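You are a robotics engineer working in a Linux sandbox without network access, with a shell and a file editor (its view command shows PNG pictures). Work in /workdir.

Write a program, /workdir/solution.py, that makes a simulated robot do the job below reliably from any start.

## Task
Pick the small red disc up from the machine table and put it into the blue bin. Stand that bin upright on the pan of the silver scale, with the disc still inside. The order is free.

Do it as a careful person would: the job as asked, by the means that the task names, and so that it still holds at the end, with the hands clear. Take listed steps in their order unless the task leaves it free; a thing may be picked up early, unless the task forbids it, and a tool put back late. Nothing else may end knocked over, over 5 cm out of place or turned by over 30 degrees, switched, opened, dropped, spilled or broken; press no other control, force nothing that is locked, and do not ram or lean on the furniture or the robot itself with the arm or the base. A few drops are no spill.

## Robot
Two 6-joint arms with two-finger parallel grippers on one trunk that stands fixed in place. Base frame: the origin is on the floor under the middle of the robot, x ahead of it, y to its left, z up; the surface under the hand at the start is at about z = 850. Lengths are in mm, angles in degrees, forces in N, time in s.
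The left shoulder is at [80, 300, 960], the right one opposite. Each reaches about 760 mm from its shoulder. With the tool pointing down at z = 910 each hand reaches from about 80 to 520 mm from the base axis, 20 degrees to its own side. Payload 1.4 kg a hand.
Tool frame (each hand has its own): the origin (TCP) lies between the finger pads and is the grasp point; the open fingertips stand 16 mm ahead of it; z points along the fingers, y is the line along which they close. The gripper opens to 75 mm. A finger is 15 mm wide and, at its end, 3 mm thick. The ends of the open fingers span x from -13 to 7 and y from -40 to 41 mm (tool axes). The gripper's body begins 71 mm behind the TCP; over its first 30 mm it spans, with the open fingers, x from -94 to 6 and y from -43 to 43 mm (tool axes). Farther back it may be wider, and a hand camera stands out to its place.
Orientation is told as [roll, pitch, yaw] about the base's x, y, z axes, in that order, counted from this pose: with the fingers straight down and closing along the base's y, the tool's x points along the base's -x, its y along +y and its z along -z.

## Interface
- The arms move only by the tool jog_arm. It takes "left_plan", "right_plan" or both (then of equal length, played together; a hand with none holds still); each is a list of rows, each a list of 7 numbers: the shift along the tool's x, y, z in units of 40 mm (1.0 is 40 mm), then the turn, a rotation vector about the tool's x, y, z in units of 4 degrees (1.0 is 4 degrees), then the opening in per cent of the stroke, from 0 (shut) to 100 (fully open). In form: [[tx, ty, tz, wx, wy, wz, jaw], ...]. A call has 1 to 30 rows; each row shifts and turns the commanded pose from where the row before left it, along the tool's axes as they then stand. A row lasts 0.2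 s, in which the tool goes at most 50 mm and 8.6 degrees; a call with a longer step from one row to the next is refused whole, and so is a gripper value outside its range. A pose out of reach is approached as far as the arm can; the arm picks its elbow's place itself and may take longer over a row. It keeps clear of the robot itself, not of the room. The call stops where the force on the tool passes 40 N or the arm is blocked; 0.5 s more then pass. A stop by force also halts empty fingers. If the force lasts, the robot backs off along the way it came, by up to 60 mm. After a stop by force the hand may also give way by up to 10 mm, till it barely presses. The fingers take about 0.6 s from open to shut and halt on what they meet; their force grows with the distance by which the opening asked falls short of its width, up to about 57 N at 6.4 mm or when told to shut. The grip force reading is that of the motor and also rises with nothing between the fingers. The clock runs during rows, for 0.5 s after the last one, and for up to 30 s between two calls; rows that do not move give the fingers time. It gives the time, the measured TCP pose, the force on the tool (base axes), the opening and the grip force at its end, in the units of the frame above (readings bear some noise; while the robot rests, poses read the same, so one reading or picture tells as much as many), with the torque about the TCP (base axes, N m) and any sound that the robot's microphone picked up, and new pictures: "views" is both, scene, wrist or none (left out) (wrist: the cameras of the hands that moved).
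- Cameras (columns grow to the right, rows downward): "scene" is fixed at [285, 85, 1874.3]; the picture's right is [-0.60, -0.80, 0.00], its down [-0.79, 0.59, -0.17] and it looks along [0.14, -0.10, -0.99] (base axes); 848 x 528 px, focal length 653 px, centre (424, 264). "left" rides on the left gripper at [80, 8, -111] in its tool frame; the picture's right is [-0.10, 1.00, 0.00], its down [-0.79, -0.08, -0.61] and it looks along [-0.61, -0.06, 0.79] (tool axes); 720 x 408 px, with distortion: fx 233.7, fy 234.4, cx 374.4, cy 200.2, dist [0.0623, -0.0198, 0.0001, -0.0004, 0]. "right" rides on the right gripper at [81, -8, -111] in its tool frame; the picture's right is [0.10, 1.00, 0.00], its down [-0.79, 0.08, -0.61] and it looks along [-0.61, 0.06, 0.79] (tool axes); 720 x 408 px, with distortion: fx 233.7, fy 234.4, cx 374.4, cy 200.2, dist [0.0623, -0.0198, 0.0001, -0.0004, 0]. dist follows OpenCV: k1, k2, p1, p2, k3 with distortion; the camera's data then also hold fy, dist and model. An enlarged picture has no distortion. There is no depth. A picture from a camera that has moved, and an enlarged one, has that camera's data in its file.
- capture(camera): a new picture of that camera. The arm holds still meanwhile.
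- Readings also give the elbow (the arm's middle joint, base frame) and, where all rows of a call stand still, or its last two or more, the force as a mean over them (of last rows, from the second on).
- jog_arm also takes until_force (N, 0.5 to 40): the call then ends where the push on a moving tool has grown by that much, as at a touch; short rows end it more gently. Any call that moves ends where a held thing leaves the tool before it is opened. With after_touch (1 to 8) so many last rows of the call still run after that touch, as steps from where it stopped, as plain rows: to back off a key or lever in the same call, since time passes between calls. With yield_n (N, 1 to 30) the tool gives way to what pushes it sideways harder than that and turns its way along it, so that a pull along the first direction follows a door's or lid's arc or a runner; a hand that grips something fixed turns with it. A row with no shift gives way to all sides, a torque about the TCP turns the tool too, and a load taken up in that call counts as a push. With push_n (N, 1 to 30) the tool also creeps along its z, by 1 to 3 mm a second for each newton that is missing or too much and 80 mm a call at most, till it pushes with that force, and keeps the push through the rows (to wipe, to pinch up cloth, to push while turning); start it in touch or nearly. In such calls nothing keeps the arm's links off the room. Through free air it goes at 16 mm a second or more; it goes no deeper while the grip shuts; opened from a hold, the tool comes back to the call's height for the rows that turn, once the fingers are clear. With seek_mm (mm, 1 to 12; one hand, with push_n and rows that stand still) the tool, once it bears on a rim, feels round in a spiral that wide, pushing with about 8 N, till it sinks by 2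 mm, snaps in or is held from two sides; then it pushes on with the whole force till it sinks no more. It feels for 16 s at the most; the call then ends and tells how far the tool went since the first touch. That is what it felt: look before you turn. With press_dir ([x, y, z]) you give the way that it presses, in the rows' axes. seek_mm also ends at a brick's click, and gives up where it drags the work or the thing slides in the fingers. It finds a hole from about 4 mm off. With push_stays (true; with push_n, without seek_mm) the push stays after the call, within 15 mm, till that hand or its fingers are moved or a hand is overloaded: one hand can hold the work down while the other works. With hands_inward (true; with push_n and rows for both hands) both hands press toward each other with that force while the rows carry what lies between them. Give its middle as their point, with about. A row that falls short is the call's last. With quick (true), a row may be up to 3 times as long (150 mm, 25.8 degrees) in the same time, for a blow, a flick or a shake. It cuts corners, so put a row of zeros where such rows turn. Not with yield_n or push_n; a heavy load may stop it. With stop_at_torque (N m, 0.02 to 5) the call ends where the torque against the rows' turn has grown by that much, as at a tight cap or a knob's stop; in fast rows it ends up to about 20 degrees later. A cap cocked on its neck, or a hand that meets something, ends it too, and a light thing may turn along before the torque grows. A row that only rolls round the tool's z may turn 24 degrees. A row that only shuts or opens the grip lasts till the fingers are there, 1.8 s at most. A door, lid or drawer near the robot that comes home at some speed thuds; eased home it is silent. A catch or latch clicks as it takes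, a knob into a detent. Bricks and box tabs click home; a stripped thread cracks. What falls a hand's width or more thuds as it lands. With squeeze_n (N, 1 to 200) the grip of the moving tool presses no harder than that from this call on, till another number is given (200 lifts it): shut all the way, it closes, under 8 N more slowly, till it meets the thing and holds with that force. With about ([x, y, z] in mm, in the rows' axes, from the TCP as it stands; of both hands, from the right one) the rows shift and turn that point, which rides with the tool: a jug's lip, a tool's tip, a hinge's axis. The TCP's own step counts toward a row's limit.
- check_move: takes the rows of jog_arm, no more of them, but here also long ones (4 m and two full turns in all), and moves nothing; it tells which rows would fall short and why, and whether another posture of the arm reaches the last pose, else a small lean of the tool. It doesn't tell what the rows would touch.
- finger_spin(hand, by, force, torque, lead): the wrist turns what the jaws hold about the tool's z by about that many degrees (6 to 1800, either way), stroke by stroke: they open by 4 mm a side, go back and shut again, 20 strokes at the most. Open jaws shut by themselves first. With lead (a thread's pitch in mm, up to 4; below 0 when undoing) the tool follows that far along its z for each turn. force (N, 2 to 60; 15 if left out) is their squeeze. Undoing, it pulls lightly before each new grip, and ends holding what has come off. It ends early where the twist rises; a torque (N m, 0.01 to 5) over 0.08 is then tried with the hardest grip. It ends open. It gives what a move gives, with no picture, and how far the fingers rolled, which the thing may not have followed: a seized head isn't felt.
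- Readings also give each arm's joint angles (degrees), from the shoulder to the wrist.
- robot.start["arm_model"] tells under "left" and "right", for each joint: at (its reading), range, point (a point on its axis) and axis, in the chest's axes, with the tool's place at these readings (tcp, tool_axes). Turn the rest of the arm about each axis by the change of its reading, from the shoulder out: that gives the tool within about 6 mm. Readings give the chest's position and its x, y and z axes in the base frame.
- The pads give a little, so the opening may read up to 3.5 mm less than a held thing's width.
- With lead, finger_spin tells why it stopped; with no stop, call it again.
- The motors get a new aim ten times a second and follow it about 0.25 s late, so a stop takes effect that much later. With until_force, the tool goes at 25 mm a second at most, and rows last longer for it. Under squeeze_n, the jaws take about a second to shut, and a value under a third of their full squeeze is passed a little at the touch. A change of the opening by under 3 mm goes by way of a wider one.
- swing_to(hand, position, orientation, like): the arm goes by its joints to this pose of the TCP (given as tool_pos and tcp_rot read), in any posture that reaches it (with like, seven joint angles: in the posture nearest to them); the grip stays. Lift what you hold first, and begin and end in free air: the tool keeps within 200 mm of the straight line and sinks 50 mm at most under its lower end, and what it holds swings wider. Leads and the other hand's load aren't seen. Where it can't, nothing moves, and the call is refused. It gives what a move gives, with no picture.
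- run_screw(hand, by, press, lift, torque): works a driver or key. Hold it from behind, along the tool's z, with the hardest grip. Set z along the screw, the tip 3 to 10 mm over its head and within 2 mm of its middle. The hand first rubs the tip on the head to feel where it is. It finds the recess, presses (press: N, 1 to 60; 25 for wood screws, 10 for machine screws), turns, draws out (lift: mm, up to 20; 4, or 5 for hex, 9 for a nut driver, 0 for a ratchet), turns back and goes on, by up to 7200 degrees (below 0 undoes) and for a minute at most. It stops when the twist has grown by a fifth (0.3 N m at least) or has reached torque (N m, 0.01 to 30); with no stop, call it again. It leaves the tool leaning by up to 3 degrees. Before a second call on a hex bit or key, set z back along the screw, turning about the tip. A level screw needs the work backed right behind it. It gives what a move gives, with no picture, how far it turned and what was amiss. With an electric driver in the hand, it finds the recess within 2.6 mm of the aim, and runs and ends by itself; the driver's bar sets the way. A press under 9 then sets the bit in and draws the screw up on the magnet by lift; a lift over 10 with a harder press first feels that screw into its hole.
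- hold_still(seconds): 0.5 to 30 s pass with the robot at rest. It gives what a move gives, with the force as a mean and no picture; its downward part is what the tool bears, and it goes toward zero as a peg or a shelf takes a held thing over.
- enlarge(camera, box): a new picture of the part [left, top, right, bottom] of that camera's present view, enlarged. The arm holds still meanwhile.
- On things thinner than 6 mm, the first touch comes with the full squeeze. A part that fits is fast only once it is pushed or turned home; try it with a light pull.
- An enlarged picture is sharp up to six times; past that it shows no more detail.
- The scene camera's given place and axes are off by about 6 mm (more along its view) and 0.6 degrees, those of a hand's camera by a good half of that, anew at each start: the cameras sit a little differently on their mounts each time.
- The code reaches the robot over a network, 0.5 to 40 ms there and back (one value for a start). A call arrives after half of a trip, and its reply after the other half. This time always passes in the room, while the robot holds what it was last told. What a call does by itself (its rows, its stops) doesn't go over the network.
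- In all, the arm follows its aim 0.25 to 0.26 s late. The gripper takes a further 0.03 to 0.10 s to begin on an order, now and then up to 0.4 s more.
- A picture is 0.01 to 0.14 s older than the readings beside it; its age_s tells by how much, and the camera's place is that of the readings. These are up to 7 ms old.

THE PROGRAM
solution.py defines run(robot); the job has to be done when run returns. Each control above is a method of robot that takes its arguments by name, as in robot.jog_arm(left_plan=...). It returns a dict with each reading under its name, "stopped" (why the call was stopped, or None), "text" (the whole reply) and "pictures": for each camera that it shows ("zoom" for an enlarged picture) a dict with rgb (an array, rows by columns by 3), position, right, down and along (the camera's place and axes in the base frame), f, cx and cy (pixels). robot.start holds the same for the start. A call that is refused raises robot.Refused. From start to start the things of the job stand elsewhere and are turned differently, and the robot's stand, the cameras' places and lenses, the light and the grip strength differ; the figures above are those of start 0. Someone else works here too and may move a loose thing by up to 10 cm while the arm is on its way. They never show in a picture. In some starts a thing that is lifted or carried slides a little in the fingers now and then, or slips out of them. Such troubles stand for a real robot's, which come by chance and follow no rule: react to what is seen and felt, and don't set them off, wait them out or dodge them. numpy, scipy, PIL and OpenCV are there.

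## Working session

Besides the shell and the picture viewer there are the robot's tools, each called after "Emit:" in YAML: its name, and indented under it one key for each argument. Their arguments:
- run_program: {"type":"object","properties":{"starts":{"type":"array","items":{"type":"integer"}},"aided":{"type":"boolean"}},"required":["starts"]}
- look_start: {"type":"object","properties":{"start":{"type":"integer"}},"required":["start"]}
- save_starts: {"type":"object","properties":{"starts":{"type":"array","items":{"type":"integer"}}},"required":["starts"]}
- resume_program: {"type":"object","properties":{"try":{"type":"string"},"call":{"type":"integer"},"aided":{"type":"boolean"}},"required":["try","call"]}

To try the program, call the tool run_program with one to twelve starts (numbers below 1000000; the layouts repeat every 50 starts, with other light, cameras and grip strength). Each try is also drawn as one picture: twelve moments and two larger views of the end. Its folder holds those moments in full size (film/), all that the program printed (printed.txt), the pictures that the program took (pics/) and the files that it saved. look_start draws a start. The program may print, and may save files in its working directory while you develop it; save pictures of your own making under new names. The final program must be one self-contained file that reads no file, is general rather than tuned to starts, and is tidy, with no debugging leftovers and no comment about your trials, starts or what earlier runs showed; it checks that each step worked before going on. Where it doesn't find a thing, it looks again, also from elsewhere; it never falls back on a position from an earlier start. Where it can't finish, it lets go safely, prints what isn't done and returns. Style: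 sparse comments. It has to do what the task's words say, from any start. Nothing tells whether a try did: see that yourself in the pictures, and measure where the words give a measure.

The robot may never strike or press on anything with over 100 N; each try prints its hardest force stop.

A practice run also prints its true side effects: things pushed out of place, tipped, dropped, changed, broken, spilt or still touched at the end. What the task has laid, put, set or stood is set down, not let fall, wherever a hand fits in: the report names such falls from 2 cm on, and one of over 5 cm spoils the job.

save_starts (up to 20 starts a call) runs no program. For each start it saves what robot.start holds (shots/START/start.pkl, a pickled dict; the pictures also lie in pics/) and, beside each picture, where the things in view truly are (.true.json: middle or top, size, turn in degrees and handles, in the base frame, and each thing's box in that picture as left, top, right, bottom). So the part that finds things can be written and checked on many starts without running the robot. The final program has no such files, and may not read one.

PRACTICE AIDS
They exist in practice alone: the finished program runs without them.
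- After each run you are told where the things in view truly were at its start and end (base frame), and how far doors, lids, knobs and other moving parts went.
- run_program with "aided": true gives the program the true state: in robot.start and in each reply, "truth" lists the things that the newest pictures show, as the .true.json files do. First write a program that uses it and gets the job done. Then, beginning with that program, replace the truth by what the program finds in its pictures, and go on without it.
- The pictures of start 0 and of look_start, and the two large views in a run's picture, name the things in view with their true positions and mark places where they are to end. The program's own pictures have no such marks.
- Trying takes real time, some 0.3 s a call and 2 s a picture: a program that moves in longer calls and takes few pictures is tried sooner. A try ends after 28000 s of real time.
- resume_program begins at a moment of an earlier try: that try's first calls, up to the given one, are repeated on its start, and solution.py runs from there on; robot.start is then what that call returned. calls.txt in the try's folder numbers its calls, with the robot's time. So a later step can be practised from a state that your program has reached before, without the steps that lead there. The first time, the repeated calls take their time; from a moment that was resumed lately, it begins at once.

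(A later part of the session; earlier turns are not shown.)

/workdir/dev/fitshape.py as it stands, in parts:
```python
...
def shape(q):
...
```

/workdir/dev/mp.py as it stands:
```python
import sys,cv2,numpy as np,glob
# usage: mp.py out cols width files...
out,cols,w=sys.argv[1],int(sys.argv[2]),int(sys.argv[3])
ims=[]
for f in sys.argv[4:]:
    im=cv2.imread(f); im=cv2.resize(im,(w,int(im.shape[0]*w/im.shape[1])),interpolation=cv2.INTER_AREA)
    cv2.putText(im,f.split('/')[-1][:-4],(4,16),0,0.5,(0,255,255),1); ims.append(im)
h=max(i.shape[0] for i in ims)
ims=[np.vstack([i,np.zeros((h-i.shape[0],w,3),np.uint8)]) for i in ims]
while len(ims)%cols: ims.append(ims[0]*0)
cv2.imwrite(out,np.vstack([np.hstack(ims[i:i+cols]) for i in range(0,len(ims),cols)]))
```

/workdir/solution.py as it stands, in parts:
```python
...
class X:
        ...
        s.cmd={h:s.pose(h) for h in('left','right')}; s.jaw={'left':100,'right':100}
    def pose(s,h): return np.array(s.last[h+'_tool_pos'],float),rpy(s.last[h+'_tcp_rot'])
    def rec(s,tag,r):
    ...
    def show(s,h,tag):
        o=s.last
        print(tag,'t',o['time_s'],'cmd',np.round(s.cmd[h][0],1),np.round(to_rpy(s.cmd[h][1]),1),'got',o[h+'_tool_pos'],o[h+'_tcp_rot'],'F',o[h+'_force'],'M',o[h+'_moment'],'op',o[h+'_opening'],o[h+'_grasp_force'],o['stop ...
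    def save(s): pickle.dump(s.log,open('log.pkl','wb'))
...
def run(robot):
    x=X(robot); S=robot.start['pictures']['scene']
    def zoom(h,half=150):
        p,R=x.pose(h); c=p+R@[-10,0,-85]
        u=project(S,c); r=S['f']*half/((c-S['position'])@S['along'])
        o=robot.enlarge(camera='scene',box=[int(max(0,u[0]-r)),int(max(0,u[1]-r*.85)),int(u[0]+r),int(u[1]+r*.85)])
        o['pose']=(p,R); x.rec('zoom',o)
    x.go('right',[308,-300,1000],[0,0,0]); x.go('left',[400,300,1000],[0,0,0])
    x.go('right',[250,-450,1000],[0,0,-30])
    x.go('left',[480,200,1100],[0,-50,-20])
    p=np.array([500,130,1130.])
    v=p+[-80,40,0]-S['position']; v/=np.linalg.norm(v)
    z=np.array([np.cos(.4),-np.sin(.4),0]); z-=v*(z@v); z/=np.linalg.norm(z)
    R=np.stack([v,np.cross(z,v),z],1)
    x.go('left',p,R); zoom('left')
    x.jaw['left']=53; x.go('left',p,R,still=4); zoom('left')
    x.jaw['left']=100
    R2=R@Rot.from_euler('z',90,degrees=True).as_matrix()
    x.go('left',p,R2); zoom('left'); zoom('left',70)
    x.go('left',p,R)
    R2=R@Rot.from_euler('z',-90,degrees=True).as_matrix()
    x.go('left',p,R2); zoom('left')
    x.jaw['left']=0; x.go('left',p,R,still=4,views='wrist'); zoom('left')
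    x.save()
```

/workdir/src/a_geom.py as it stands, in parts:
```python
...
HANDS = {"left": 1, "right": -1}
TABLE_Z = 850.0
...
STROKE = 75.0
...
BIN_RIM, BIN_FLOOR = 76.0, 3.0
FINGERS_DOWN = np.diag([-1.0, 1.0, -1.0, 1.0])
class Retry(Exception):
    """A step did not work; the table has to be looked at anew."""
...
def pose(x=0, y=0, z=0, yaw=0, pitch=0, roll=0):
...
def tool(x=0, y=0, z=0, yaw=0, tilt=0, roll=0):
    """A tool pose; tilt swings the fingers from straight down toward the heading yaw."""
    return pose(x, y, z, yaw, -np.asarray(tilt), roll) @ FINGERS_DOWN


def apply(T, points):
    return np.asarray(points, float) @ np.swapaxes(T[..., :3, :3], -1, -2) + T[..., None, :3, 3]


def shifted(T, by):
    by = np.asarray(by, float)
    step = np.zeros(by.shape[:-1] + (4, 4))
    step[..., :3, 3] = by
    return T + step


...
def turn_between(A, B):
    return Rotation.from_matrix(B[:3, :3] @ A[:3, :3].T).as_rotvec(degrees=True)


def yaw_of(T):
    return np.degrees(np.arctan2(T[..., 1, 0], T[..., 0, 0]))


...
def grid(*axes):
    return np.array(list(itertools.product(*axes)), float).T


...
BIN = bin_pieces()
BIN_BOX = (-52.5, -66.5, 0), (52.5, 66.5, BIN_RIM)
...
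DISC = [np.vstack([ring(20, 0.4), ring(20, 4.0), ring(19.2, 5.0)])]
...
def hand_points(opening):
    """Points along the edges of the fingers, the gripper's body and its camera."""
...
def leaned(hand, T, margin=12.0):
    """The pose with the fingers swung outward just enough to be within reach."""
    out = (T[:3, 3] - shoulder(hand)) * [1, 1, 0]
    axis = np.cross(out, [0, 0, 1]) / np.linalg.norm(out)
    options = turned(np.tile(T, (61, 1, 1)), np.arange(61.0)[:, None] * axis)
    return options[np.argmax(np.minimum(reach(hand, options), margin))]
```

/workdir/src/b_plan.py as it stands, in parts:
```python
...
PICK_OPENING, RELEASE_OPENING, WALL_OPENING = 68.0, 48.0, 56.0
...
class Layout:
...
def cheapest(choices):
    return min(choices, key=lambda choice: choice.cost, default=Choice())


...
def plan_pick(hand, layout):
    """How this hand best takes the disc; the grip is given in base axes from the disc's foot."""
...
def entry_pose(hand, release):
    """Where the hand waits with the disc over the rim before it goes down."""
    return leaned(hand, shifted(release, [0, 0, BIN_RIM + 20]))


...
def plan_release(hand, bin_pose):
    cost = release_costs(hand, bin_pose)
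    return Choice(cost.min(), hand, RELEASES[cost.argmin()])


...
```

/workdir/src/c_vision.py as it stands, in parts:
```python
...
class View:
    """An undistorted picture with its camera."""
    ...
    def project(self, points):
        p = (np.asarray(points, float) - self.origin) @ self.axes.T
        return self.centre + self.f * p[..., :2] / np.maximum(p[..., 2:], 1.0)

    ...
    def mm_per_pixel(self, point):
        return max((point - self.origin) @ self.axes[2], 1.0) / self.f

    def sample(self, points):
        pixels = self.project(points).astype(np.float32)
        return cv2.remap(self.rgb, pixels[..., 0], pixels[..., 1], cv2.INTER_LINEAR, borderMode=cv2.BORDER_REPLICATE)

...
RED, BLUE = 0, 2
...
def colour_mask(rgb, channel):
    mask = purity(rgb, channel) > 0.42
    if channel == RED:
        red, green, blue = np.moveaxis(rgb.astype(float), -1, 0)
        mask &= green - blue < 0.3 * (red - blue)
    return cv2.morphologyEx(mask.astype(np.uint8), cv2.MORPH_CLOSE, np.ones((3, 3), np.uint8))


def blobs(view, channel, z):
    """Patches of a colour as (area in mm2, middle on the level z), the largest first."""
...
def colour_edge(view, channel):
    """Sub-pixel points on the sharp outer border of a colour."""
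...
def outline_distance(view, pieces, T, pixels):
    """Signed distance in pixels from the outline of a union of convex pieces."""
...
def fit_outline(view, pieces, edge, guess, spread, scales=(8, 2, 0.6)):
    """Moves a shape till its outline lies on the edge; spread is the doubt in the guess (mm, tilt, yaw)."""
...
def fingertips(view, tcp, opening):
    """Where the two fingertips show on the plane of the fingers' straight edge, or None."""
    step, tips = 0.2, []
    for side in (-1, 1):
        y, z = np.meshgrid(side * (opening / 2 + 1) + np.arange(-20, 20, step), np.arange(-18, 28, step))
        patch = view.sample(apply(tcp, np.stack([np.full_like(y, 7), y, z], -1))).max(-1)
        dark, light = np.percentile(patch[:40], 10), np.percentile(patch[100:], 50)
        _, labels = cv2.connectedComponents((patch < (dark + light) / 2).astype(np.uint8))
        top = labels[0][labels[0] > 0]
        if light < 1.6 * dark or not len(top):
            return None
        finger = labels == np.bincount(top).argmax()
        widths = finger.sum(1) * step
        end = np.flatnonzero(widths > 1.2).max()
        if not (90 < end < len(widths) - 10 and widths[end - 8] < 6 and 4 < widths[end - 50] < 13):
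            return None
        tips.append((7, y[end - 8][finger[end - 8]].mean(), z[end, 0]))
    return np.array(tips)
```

```bash
cd /workdir; cat > src/d_hand.py <<'E'


# ---------------------------------------------------------------- arms and cameras

def zoom(robot, camera, wide, points, offset=0.0):
    """An enlarged picture that holds the points; wide is that camera's plain view."""
    pixels, size = wide.project(points), np.array(wide.rgb.shape[1::-1])
    low = np.clip(pixels.min(0), 0, size - 40)
    high = np.clip(pixels.max(0), low + 40, size)
    reply = robot.enlarge(camera=camera, box=[int(v) for v in (*low, *high)])
    return View(reply["pictures"]["zoom"], offset)


def around(T, low, high, margin):
    return apply(T, grid(*zip(np.asarray(low) - margin, np.asarray(high) + margin)).T)


def attitude(T):
    """The arguments of tool() that give this pose."""
    roll, pitch, yaw = Rotation.from_matrix((T @ FINGERS_DOWN)[:3, :3]).as_euler("xyz", degrees=True)
    return np.array([*T[:3, 3], yaw, -pitch, roll])


class Hand:
    """One arm. Its poses are those of its readings, and so are the poses that its camera finds."""

    def __init__(self, robot, name):
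        self.robot, self.name = robot, name
        self.read(robot.start)
        self.command = self.pose
        self.jaw = min(self.opening, STROKE)
        self.picture = robot.start["pictures"][name]
        self.pose_at_start = self.pose
        self.lens_error = None

    def read(self, reply):
        roll, pitch, yaw = reply[self.name + "_tcp_rot"]
        self.pose = tool(*reply[self.name + "_tool_pos"], yaw, -pitch, roll)
        self.opening = reply[self.name + "_opening"]
        self.force = np.array(reply[self.name + "_force"])

    def follow(self, path, **options):
        """Runs through the poses, one a row; returns why it stopped, or None."""
        for first in range(0, len(path), 30):
            rows = []
            for T in path[first:first + 30]:
                step = np.linalg.inv(self.command) @ T
                turn = Rotation.from_matrix(step[:3, :3]).as_rotvec(degrees=True)
                rows.append([float(v) for v in (*step[:3, 3] / 40, *turn / 4, 100 * self.jaw / STROKE)])
                self.command = T
            reply = self.robot.jog_arm(**{self.name + "_plan": rows}, **options)
            self.read(reply)
            self.reply = reply
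            log('  ', self.name, 't', reply['time_s'], len(rows), 'cmd', attitude(self.command), 'err', attitude(self.pose) - attitude(self.command), 'F', self.force, 'op', self.opening, reply[self.name + '_grasp_force'], reply['stopped'] or '', [(k, v) for k, v in reply.items() if k not in STD and 'allow' not in k] or '')
            if reply["stopped"] or np.linalg.norm((self.pose - self.command)[:3, 3]) > 25:
                self.command = self.pose
                return reply["stopped"] or "the arm fell short"
        return None

    def route(self, stations, speed, lean):
        """Rows along straight lines through the stations, easing in and out."""
        keys = [attitude(T) for T in [self.command] + stations]
        fine = np.vstack([np.linspace(a, b, 30) for a, b in zip(keys, keys[1:])])
        if lean:
            fine = np.array([attitude(leaned(self.name, tool(*key))) for key in fine])
            fine = np.vstack([keys[0], fine, keys[-1]])
        steps = np.diff(fine, axis=0)
        rows = np.maximum(np.linalg.norm(steps[:, :3], axis=1) / (0.2 * speed), abs(steps[:, 3:]).sum(1) / 6)
        clock = np.r_[0, np.cumsum(rows + 1e-9)]
        pace = np.ones(int(np.ceil(clock[-1])) + 1)
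        pace[[0, -1]] = 0.5
        ticks = np.cumsum(pace) / pace.sum() * clock[-1]
        return list(tool(*[np.interp(ticks, clock, column) for column in fine.T]))

    def move(self, *stations, speed=150, lean=False):
        stopped = self.follow(self.route(list(stations), speed, lean))
        if stopped:
            raise Retry(f"the {self.name} hand was stopped: {stopped}")

    def settle(self, goal, speed=60, within=2.5):
        """Goes to the goal and takes up what the soft joints leave of the way."""
        self.move(goal, speed=speed)
        for _ in range(3):
            miss = (goal - self.pose)[:3, 3]
            if np.linalg.norm(miss) < within:
                break
            self.move(shifted(self.command, 0.8 * miss), speed=speed)

    def grip(self, opening, **options):
        self.jaw = opening
        return self.follow([self.command] * 3, **options)

    def lowest(self, T):
        return apply(T, hand_points(STROKE))[:, 2].min()

    def over(self, T, level):
        """The pose raised, and leaned where need be, till all of the hand is over a level."""
        raised = T
        for _ in range(3):
            T = shifted(T, [0, 0, max(level - self.lowest(raised), 0)])
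            raised = leaned(self.name, T)
        return raised

    def travel(self, goal, level, speed=170):
        self.move(self.over(self.command, level), self.over(goal, level), goal, speed=speed, lean=True)

    def wide_view(self):
        motion = self.pose @ np.linalg.inv(self.pose_at_start)
        view = View(self.picture)
        view.origin, view.axes = apply(motion, [view.origin])[0], view.axes @ motion[:3, :3].T
        return view

    def look(self, points):
        error = np.zeros(3) if self.lens_error is None else self.pose[:3, :3] @ self.lens_error
        return zoom(self.robot, self.name, self.wide_view(), points, error)

    def calibrate(self):
        """Finds where the camera really sits from where it shows the fingertips."""
        if self.lens_error is not None:
            return
        view = self.look(around(self.pose, (7, -40, -15), (7, 40, 25), np.array([0, 25, 10])))
        seen = fingertips(view, self.pose, self.opening)
        if seen is None:
            return
        lens = apply(np.linalg.inv(self.pose), [view.origin])[0]
        true = np.array([(7, side * (self.opening / 2 + 0.9), 13.7) for side in (-1, 1)])
        across = [np.eye(3) - np.outer(ray, ray) / (ray @ ray) for ray in seen - lens]
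        error = np.linalg.solve(sum(across), sum(a @ (tip - lens) for a, tip in zip(across, true)))
        log('lens', self.name, error)
        if np.linalg.norm(error) < 22:
            self.lens_error = error

    def edge(self, view, channel, holding_disc=False):
        """The border of a colour, without the stretches where the hand hides it."""
        points = hand_points(self.opening)
        near = points[(points[:, 0] < 10) & (points[:, 2] > -70)]
        pieces = [near[(near[:, 1] * side > 0) & (near[:, 2] > -65)] for side in (-1, 1)] + [near[near[:, 2] < -55]]
        edge = colour_edge(view, channel)
        if not len(edge):
            return edge
        margin = (3 if self.lens_error is not None else 8) / view.mm_per_pixel(self.pose[:3, 3])
        free = outline_distance(view, pieces, self.pose, edge) > margin
        if holding_disc:
            red = cv2.dilate(colour_mask(view.rgb, RED), np.ones((15, 15), np.uint8))
            free &= map_coordinates(red, edge.T[::-1], order=0) == 0
        return edge[free]

    def find_disc(self, guess, doubt):
        """The disc near where it is expected, or None."""
        view = self.look(around(guess, (-20, -20, 0), (20, 20, 0), np.array([doubt, doubt, 5])))
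        spots = [point for area, point in blobs(view, RED, guess[2, 3] + 3) if area > 300]
        if not spots:
            return None
        spot = min(spots, key=lambda point: np.linalg.norm(point - guess[:3, 3]))
        edge = self.edge(view, RED)
        edge = edge[np.linalg.norm(edge - view.project(spot), axis=1) * view.mm_per_pixel(spot) < 40]
        fit = fit_outline(view, DISC, edge, shifted(guess, spot - [0, 0, 3] - guess[:3, 3]), (25, 5, 0.1), (3, 0.5))
        log('disc', fit.pose[:3, 3], turn_between(np.eye(4), fit.pose), '%.2f %.0f' % (fit.match, fit.length))
        return fit.pose if fit.match > 0.7 and fit.length > 55 else None

    def find_bin(self, guess, spread, holding_disc=False):
        """The bin near where it is expected, or None."""
        view = self.look(around(guess, *BIN_BOX, spread[0]))
        scales = (25, 8, 2, 0.6) if spread[0] > 10 else (4, 1.5, 0.6)
        fit = fit_outline(view, BIN, self.edge(view, BLUE, holding_disc), guess, spread, scales)
        log('bin', fit.pose[:3, 3], Rotation.from_matrix(fit.pose[:3, :3] @ pose(yaw=-yaw_of(fit.pose))[:3, :3]).as_rotvec(degrees=True), '%.1f %.2f %.0f' % (yaw_of(fit.pose), fit.match, fit.length))
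        return fit.pose if fit.match > 0.5 and fit.length > 100 else None
E
cat > dev/dbg.py <<'E'

np.set_printoptions(suppress=True,precision=1,linewidth=200,floatmode='fixed')
STD={'stopped','text','time_s','pictures','truth','chest position','chest axes'}|{h+'_'+k for h in HANDS for k in('tool_pos','tcp_rot','force','moment','opening','grasp_force','joint angles','elbow')}
def log(*a): print(*a)
def true_layout(truth):
    d={x['name']:x for x in truth}
    P=lambda n:pose(*d[n]['centre'][:2],d[n]['foot_top_z'][0],d[n]['yaw'] if n=='blue bin' else 0)
    p=d['parts scale pan']
    return Layout(P('blue bin'),pose(*p['top'],p['yaw']+90),P('red disc'),[P('black disc')])
E
cat > dev/e4.py <<'E'

def run(robot):
    L=true_layout(robot.start['truth'])
    H={h:Hand(robot,h) for h in HANDS}
    level=TABLE_Z+BIN_RIM+30
    for h in H.values(): h.travel(leaned(h.name,tool(270,440*HANDS[h.name],1000,20*HANDS[h.name],10)),level)
    c=cheapest([plan_pick(h,L) for h in HANDS]); h=H[c.hand]
    h.jaw=PICK_OPENING
    h.travel(L.disc@c.grip@pose(z=-85),level)
    h.calibrate()
    d=h.find_disc(L.disc,55)
    h.settle(d@c.grip@pose(z=-35))
    d=h.find_disc(d,15)
    h.settle(d@pose(z=10)@c.grip)
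    d=h.find_disc(d,15)
    off=(h.command-h.pose)[:3,3]
    for z in (6,3,0,-3,-6,-9,-12):
        h.move(shifted(d@pose(z=z)@c.grip,off))
        e=h.find_disc(d,15)
        if e is not None: log('   tips over table',z,apply(np.linalg.inv(e)@h.pose,[(7,-35,16),(7,35,16)]).ravel())
    h.grip(0)
    h.find_disc(d,15)
    h.move(h.command@pose(z=-60))
    e=h.find_disc(h.pose@np.linalg.inv(c.grip),15)
    log(robot.capture(camera='scene')['truth'][0])
    r=plan_release(h.name,L.bin)
    if not np.isfinite(r.cost): return
    h.travel(entry_pose(h.name,L.bin@r.grip),level)
    b=h.find_bin(L.bin,(25,5,3),True)
    h.settle(entry_pose(h.name,b@r.grip))
    b=h.find_bin(b,(8,2,2),True)
    for z in (45,20,0):
        h.settle(leaned(h.name,b@pose(z=z)@r.grip,5))
        e=h.find_bin(b,(8,2,2),True)
        if e is not None: b=e
    log([t for t in robot.capture(camera='scene')['truth'] if t['name'] in('red disc','blue bin')])
    h.grip(RELEASE_OPENING)
    h.move(entry_pose(h.name,b@r.grip),speed=80,lean=True)
    robot.capture(camera=h.name)
E
cat > dev/mk.sh <<'E'
#!/bin/bash
cd /workdir; cat src/a_geom.py src/b_plan.py src/c_vision.py src/d_hand.py dev/dbg.py "$@" > solution.py
E
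chmod +x dev/mk.sh; dev/mk.sh dev/e4.py
```

```text
(no output)
```

Emit:
run_program:
  starts: [11]
  aided: true

```text
start 11: the program crashed; ended at 29 s after 31 calls; force stops 0; side effects: disc red was dropped, not set down; red disc was let fall 11 cm into its place; picture: runs/006_start11/film.png
truly, at the start (base frame, mm): red disc middle [395.0, 180.0, 852.0], turned -117.0 degrees; blue bin middle [462.0, 34.0, 889.0], turned 97.0 degrees; parts scale pan top [554.0, -160.0, 868.0], turned -90.0 degrees; parts scale tare button middle [450.0, -215.0, 869.0], slid to -0.0 (shut 0.0, open 2.0); black disc middle [496.0, 320.0, 852.0], turned -90.0 degrees; parts scale middle [536.0, -160.0, 859.0], turned -90.0 degrees; first cupboard door middle [309.0, 281.0, 470.0], turned to 0.0 degrees (shut 0.0, open 110.0)
truly, at the end (base frame, mm): red disc middle [363.0, 229.0, 852.0], turned 142.0 degrees; blue bin middle [462.0, 34.0, 889.0], turned 97.0 degrees; parts scale pan top [554.0, -160.0, 868.0], turned -90.0 degrees; black disc middle [496.0, 320.0, 852.0], turned -90.0 degrees; parts scale middle [536.0, -160.0, 859.0], turned -90.0 degrees; parts scale tare button middle [450.0, -215.0, 869.0], slid to -0.0 (shut 0.0, open 2.0); top machine drawer middle [429.0, -695.0, 692.0], slid to 0.0 (shut 0.0, open 360.0); masking tape strip middle [850.0, 224.0, 915.0], turned -90.0 degrees
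truly, parts that move: parts scale tare button slides from 0 (shut) to 2 (open) mm: -0 at the start, -0 to -0 on the way, -0 at the end; first cupboard door turns from 0 (shut) to 110 (open) degrees: 0 at the start, 0 to 0 on the way, 0 at the end; top machine drawer slides from 0 (shut) to 360 (open) mm: 0 at the start, 0 to 0 on the way, 0 at the end
 -1.9] err [ 2.8 -0.9  5.5  0.1  0.8  0.0] F [ 0.4 -0.7  2.7] op 67.6 0.1  
disc [398.7 180.6 848.4] [-1.5  1.2  0.0] 0.99 98
   tips over table -6 [ -4.0 -35.9   0.1   8.1  33.1   0.0]
   left t 20.5 2 cmd [399.1 180.4 857.4  -9.3  19.1  -1.9] err [ 3.0 -0.5  8.2  0.1  0.8  0.0] F [-0.1 -0.6  6.1] op 67.6 0.1  
disc [398.8 180.9 848.4] [-1.5  1.3  0.0] 0.99 98
   tips over table -9 [ -3.9 -35.8  -0.1   8.1  33.2  -0.2]
   left t 21.6 2 cmd [399.1 180.4 854.4  -9.3  19.1  -1.9] err [ 3.0 -0.7 11.2  0.1  0.8  0.0] F [ 1.2 -1.1  7.1] op 67.5 0.1  
disc [398.8 180.7 848.2] [-1.5  1.2  0.0] 0.99 97
   tips over table -12 [ -3.9 -35.8  -0.0   8.1  33.1  -0.1]
   left t 23.7 3 cmd [399.1 180.4 854.4  -9.3  19.1  -1.9] err [ 3.7  0.1 11.2 -0.1  1.1  0.4] F [-0.6 -0.3  6.3] op 36.8 51.2  [('left_mean force', [-0.47, 0.12, 6.07]), ('right_mean force', [2.29, -0.94, 1.1])]
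disc [398.3 181.7 848.0] [-1.4  1.1  0.0] 1.00 55
   left t 25.3 4 cmd [380.0 185.5 911.0  -9.3  19.1  -1.9] err [-1.3  2.8 -5.8 -0.2 -0.8  0.7] F [-0.5  0.4 -4.1] op 36.2 50.7  
disc [374.0 189.4 887.6] [-0.4  3.3  0.1] 1.00 54
{'name': 'red disc', 'centre': [370.0, 190.0, 892.0], 'size': [40.0, 40.0, 5.0], 'yaw': -117.0, 'tilt': 2, 'foot_top_z': [888.0, 895.0]}
   left t 28.7 18 cmd [471.2  28.5 971.4 -83.0  30.0  -0.0] err [-39.8  69.2   0.7  31.8  -4.9  -0.5] F [-2.1  1.4 -1.8] op 0.0 39.1 stopped in row 13 (left hand): the held thing left the tool; the commanded pose is now the measured one [('heard', 'thud'), ('stopped in row 13 (left hand)', 'the held thing left the tool; the commanded pose is now the measured one')]
Traceback (most recent call last):
  File "solution.py", line 836, in run
    h.travel(entry_pose(h.name,L.bin@r.grip),level)
    ~~~~~~~~^^^^^^^^^^^^^^^^^^^^^^^^^^^^^^^^^^^^^^^
  File "solution.py", line 737, in travel
    self.move(self.over(self.command, level), self.over(goal, level), goal, speed=speed, lean=True)
    ~~~~~~~~~^^^^^^^^^^^^^^^^^^^^^^^^^^^^^^^^^^^^^^^^^^^^^^^^^^^^^^^^^^^^^^^^^^^^^^^^^^^^^^^^^^^^^^
  File "solution.py", line 710, in move
    raise Retry(f"the {self.name} hand was stopped: {stopped}")
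<run_path>.Retry: the left hand was stopped: stopped in row 13 (left hand): the held thing left the tool; the commanded pose is now the measured one
```

```bash
cd /workdir; cut -c1-200 runs/006_start11/printed.txt | head -32
```

```text
   left t 2.7 10 cmd [ 270.0  440.0 1000.0   20.0   10.0    0.0] err [ 0.7  0.7 -0.8  0.0 -0.4  0.2] F [2.3 1.6 2.1] op 74.9 0.0  
   right t 5.4 10 cmd [ 270.0 -440.0 1000.0  -20.0   10.0   -0.0] err [ 0.6  1.4 -0.8 -0.0 -0.3 -0.2] F [ 4.3 -3.3  2.5] op 74.8 0.1  
   left t 8.2 10 cmd [363.8 185.5 947.3 -10.0  20.0   0.0] err [ 0.1  0.4  7.1  0.2  0.5 -0.6] F [-0.7  1.9  1.8] op 67.6 0.1  
disc [398.3 176.5 844.1] [-1.4  0.4 -0.0] 0.96 99
   left t 10.2 6 cmd [384.2 180.3 894.4  -9.5  19.9  -1.6] err [ 0.7 -0.9  5.2  0.2  0.8  0.4] F [-3.6 -0.1  1.4] op 67.6 0.1  
   left t 11.2 2 cmd [383.7 181.0 890.3  -9.5  19.9  -1.6] err [ 2.0 -0.6  4.4  0.3  0.8  0.4] F [-0.4 -1.3  2.3] op 67.6 0.0  
disc [398.7 180.0 847.4] [-1.8  0.8  0.0] 0.91 102
   left t 12.5 3 cmd [396.5 181.3 874.8  -9.3  19.5  -2.0] err [-3.9  0.8  0.1  0.0 -0.6  0.3] F [-4.2  1.4  0.1] op 67.6 0.0  
   left t 13.5 2 cmd [399.5 180.7 874.8  -9.3  19.5  -2.0] err [-2.6  1.0 -0.5  0.1 -0.5  0.3] F [-4.8  0.4 -0.6] op 67.6 0.0  
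disc [398.9 180.7 848.4] [-1.7  1.1  0.0] 0.99 98
   left t 14.7 2 cmd [399.4 180.9 872.4  -9.3  19.1  -1.9] err [-1.2  0.0  1.9  0.1  0.3  0.1] F [-2.6  0.0  1.4] op 67.6 0.1  
disc [398.6 180.8 848.3] [-1.6  1.1  0.0] 0.99 97
   tips over table 6 [ -7.9 -34.9   8.5   4.1  34.1   8.6]
   left t 15.8 2 cmd [399.4 180.8 869.4  -9.3  19.1  -1.9] err [ 0.4 -0.3  2.9  0.1  0.4  0.1] F [-2.9 -0.7  1.3] op 67.6 0.0  
disc [398.6 180.8 848.5] [-1.6  1.2  0.0] 0.99 98
   tips over table 3 [ -6.2 -35.2   6.3   5.7  33.8   6.4]
   left t 17.0 2 cmd [399.3 180.7 866.4  -9.3  19.1  -1.9] err [ 1.8 -1.2  4.3  0.1  0.8  0.0] F [-0.2 -1.0  2.5] op 67.6 0.1  
disc [398.6 180.6 848.4] [-1.6  1.2  0.0] 0.99 97
   tips over table 0 [ -4.8 -36.1   4.9   7.2  32.9   4.9]
   left t 18.2 2 cmd [399.3 180.6 863.4  -9.3  19.1  -1.9] err [ 1.9 -0.5  4.7  0.1  0.7  0.0] F [-0.4 -0.5  2.0] op 67.6 0.2  
disc [398.8 181.0 848.5] [-1.6  1.2  0.0] 0.99 98
   tips over table -3 [ -4.9 -35.8   2.2   7.1  33.2   2.1]
   left t 19.4 2 cmd [399.2 180.5 860.4  -9.3  19.1  -1.9] err [ 2.8 -0.9  5.5  0.1  0.8  0.0] F [ 0.4 -0.7  2.7] op 67.6 0.1  
disc [398.7 180.6 848.4] [-1.5  1.2  0.0] 0.99 98
   tips over table -6 [ -4.0 -35.9   0.1   8.1  33.1   0.0]
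   left t 20.5 2 cmd [399.1 180.4 857.4  -9.3  19.1  -1.9] err [ 3.0 -0.5  8.2  0.1  0.8  0.0] F [-0.1 -0.6  6.1] op 67.6 0.1  
disc [398.8 180.9 848.4] [-1.5  1.3  0.0] 0.99 98
   tips over table -9 [ -3.9 -35.8  -0.1   8.1  33.2  -0.2]
   left t 21.6 2 cmd [399.1 180.4 854.4  -9.3  19.1  -1.9] err [ 3.0 -0.7 11.2  0.1  0.8  0.0] F [ 1.2 -1.1  7.1] op 67.5 0.1  
disc [398.8 180.7 848.2] [-1.5  1.2  0.0] 0.99 97
   tips over table -12 [ -3.9 -35.8  -0.0   8.1  33.1  -0.1]
   left t 23.7 3 cmd [399.1 180.4 854.4  -9.3  19.1  -1.9] err [ 3.7  0.1 11.2 -0.1  1.1  0.4] F [-0.6 -0.3  6.3] op 36.8 51.2  [('left_mean force', [-0.47, 0.12, 6.07]), ('right_mean force', [2.29, -
```

View /workdir/runs/006_start11/film.png

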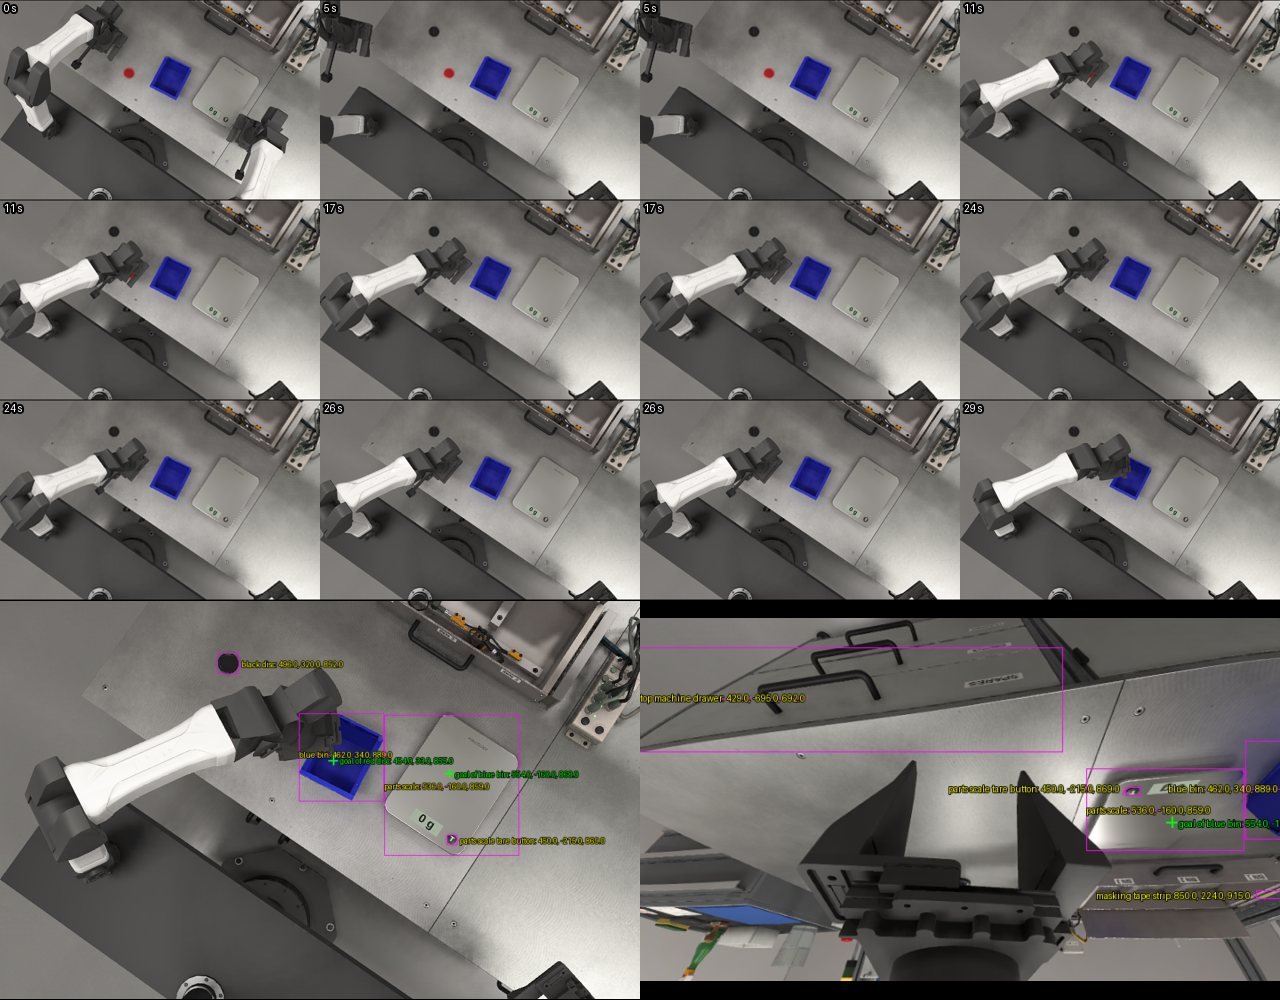

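```bash
cd /workdir; P=runs/006_start11/pics; ls $P/*.png | tr '\n' ' '; F=($(ls $P/*zoom.png)); python3 dev/mp.py pics/a.png 2 640 ${F[0]} ${F[1]} ${F[-3]} ${F[-2]} ${F[-1]} ${F[3]}
```

```text
runs/006_start11/pics/000_left.png runs/006_start11/pics/000_right.png runs/006_start11/pics/000_scene.png runs/006_start11/pics/005_zoom.png runs/006_start11/pics/006_zoom.png runs/006_start11/pics/010_zoom.png runs/006_start11/pics/013_zoom.png runs/006_start11/pics/015_zoom.png runs/006_start11/pics/017_zoom.png runs/006_start11/pics/020_zoom.png runs/006_start11/pics/022_zoom.png runs/006_start11/pics/024_zoom.png runs/006_start11/pics/026_zoom.png runs/006_start11/pics/028_zoom.png runs/006_start11/pics/031_zoom.png runs/006_start11/pics/033_zoom.png runs/006_start11/pics/034_scene.png 
```

View /workdir/pics/a.png

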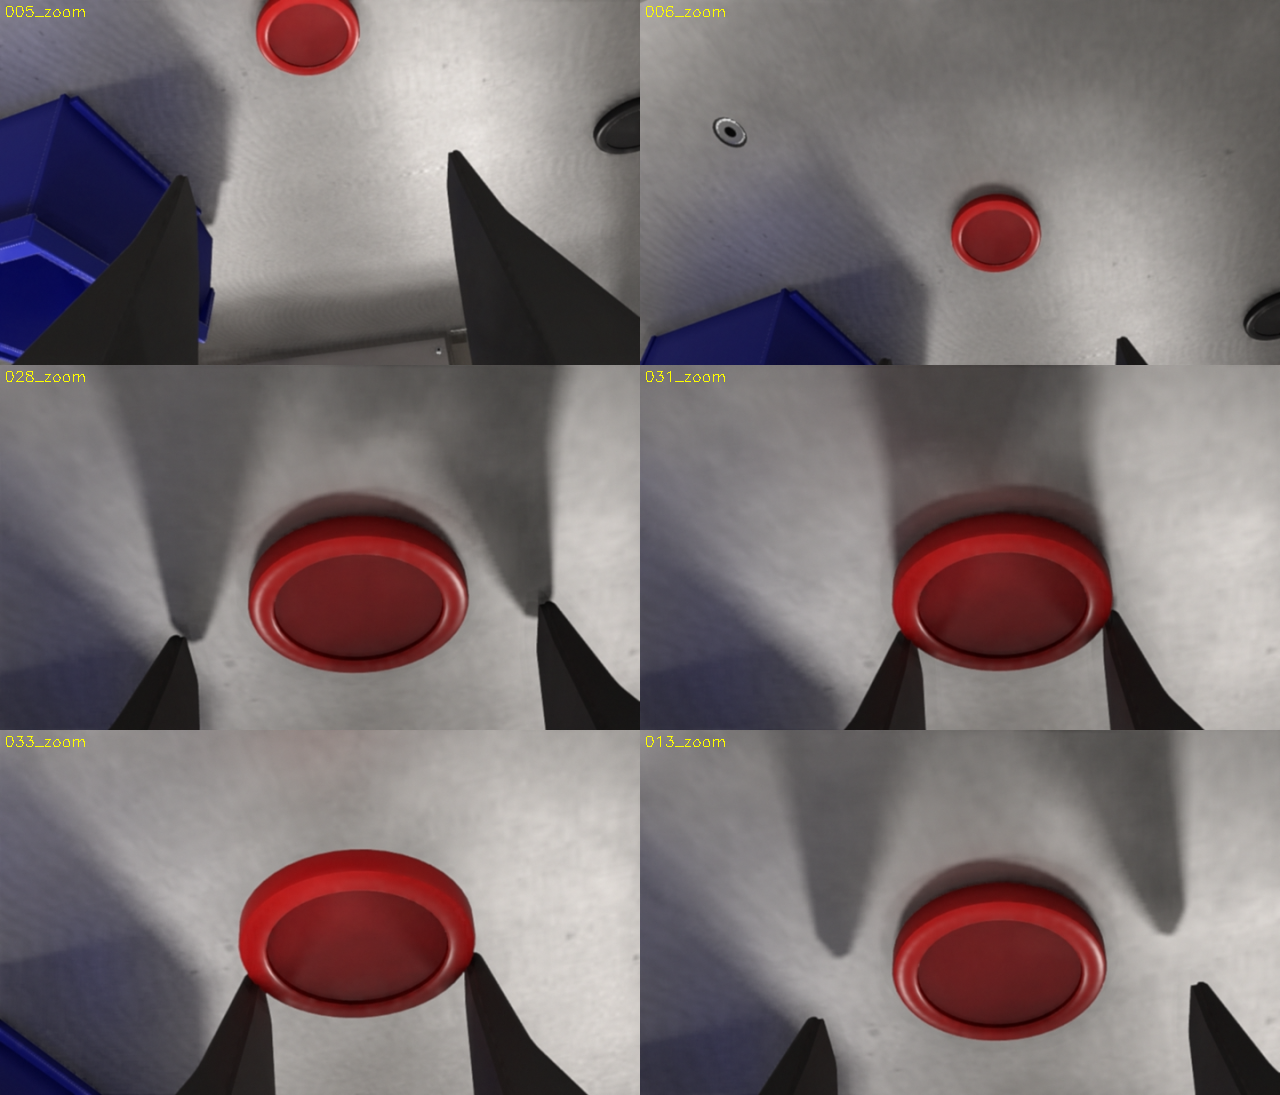

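```bash
cd /workdir; python3 - <<'E'
s=open('src/c_vision.py').read()
s=s.replace("""        patch = view.sample(apply(tcp, np.stack([np.full_like(y, 7), y, z], -1))).max(-1)
        dark, light = np.percentile(patch[:40], 10), np.percentile(patch[100:], 50)
""","""        rgb = view.sample(apply(tcp, np.stack([np.full_like(y, 7), y, z], -1))).astype(float)
        patch = rgb.max(-1) + 2 * np.maximum(np.ptp(rgb, axis=-1) - 15, 0)
        dark, light = np.percentile(patch[:40], 15), np.percentile(patch[130:], 30)
""")
open('src/c_vision.py','w').write(s)
s=open('src/d_hand.py').read()
s=s.replace("""    def settle(self, goal, speed=60, within=2.5):""","""    def settle(self, goal, speed=60, within=2.5, axes=(1, 1, 1)):""")
s=s.replace("""        self.move(goal, speed=speed)
        for _ in range(3):
            miss = (goal - self.pose)[:3, 3]
            if np.linalg.norm(miss) < within:
                break
            self.move(shifted(self.command, 0.8 * miss), speed=speed)
""","""        self.move(goal, speed=speed)
        self.trim(goal, within, axes)

    def trim(self, goal, within, axes=(1, 1, 1)):
        for _ in range(5):
            miss = (goal - self.pose)[:3, 3] * axes
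            if np.linalg.norm(miss) < within:
                break
            self.move(shifted(self.command, 0.9 * miss), speed=60)
""")
open('src/d_hand.py','w').write(s)
E
cat > dev/e5.py <<'E'

def run(robot):
    global log
    L=true_layout(robot.start['truth'])
    H={h:Hand(robot,h) for h in HANDS}
    level=TABLE_Z+BIN_RIM+30
    c=cheapest([plan_pick(h,L) for h in HANDS]); h=H[c.hand]
    h.calibrate()
    h.jaw=PICK_OPENING
    h.travel(L.disc@c.grip@pose(z=-85),level)
    h.calibrate()
    d=h.find_disc(L.disc,55)
    yaw=attitude(c.grip)[3]
    log=lambda *a:None
    for tilt,beyond,sq in ((12,0,200),(12,4,200),(12,8,200),(12,12,200),(12,16,200),(12,-3,15),(12,16,15),(35,-3,15),(35,1,15),(35,5,15),(35,1,200)):
        g=tool(0,0,0,yaw,tilt); corner=apply(g,[(7,0,16)])[0]
        g=shifted(g,-corner-beyond*np.array([np.cos(np.radians(yaw)),np.sin(np.radians(yaw)),0]))
        h.jaw=PICK_OPENING
        h.settle(d@pose(z=12)@g)
        d=h.find_disc(d,25)
        h.move(shifted(h.command,(d@g-h.pose)[:3,3]-[0,0,9]),speed=40)
        h.trim(d@g,1.0,(1,1,0))
        e=h.find_disc(d,15)
        def rel(e):
            if e is None: return None
            q=apply(np.linalg.inv(e)@h.pose,[(7,-20,16),(7,20,16)]); m=q.mean(0)
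            return f"beyond {-(m[0]*np.cos(np.radians(yaw))+m[1]*np.sin(np.radians(yaw))):.1f} z {q[0,2]:.1f} {q[1,2]:.1f} op {h.opening} {h.reply[h.name+'_grasp_force']}"
        print(tilt,beyond,sq,'touch',rel(e))
        h.grip(0,squeeze_n=sq)
        held=np.linalg.inv(h.pose)@d
        st=h.follow(h.route([shifted(h.command,[0,0,28])],60,False))
        print('    lifted',rel(h.find_disc(h.pose@held,15)),st or '')
        h.reply=robot.hold_still(seconds=8); h.read(h.reply)
        print('    8 s   ',rel(h.find_disc(h.pose@held,15)))
        h.follow(h.route([shifted(h.command,[0,0,-22])],60,False))
        h.grip(PICK_OPENING)
        h.move(shifted(h.command,[0,0,25]))
        d=h.find_disc(d,50)
E
dev/mk.sh dev/e5.py
```

```text
(no output)
```

Emit:
run_program:
  starts: [29]
  aided: true

```text
start 29: the program crashed; ended at 7 s after 7 calls; force stops 0; side effects: none; picture: runs/007_start29/film.png
truly, at the start (base frame, mm): red disc middle [544.0, 337.0, 852.0], turned 111.0 degrees; blue bin middle [450.0, 4.0, 889.0], turned -87.0 degrees; parts scale pan top [515.0, -160.0, 868.0], turned -90.0 degrees; parts scale tare button middle [411.0, -215.0, 869.0], slid to -0.0 (shut 0.0, open 2.0); parts scale middle [497.0, -160.0, 859.0], turned -90.0 degrees; black disc middle [457.0, 320.0, 852.0], turned -90.0 degrees; top machine drawer middle [479.0, -695.0, 692.0], slid to 0.0 (shut 0.0, open 360.0)
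truly, at the end (base frame, mm): red disc middle [473.0, 394.0, 852.0], turned 118.0 degrees; blue bin middle [450.0, 4.0, 889.0], turned -87.0 degrees; parts scale pan top [515.0, -160.0, 868.0], turned -90.0 degrees; parts scale tare button middle [411.0, -215.0, 869.0], slid to -0.0 (shut 0.0, open 2.0); black disc middle [457.0, 320.0, 852.0], turned -90.0 degrees; parts scale middle [497.0, -160.0, 859.0], turned -90.0 degrees; masking tape strip middle [900.0, 224.0, 915.0], turned -90.0 degrees; top machine drawer middle [479.0, -695.0, 692.0], slid to 0.0 (shut 0.0, open 360.0)
truly, parts that move: parts scale tare button slides from 0 (shut) to 2 (open) mm: -0 at the start, -0 to -0 on the way, -0 at the end; top machine drawer slides from 0 (shut) to 360 (open) mm: 0 at the start, 0 to 0 on the way, 0 at the end
   left t 3.6 14 cmd [520.8 337.0 949.4   0.0  15.0   0.0] err [-0.4 -1.4  3.0 -0.2 -0.1 -0.5] F [2.5 1.2 1.9] op 68.0 0.1  
lens left [ 1.9  3.8 -0.5]
disc [550.9 337.2 852.8] [ 0.6 -3.5 -0.0] 1.00 110
Traceback (most recent call last):
  File "solution.py", line 833, in run
    h.move(shifted(h.command,(d@g-h.pose)[:3,3]-[0,0,9]),speed=40)
                              ~^~
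ValueError: matmul: Input operand 0 does not have enough dimensions (has 0, gufunc core with signature (n?,k),(k,m?)->(n?,m?) requires 1)
```

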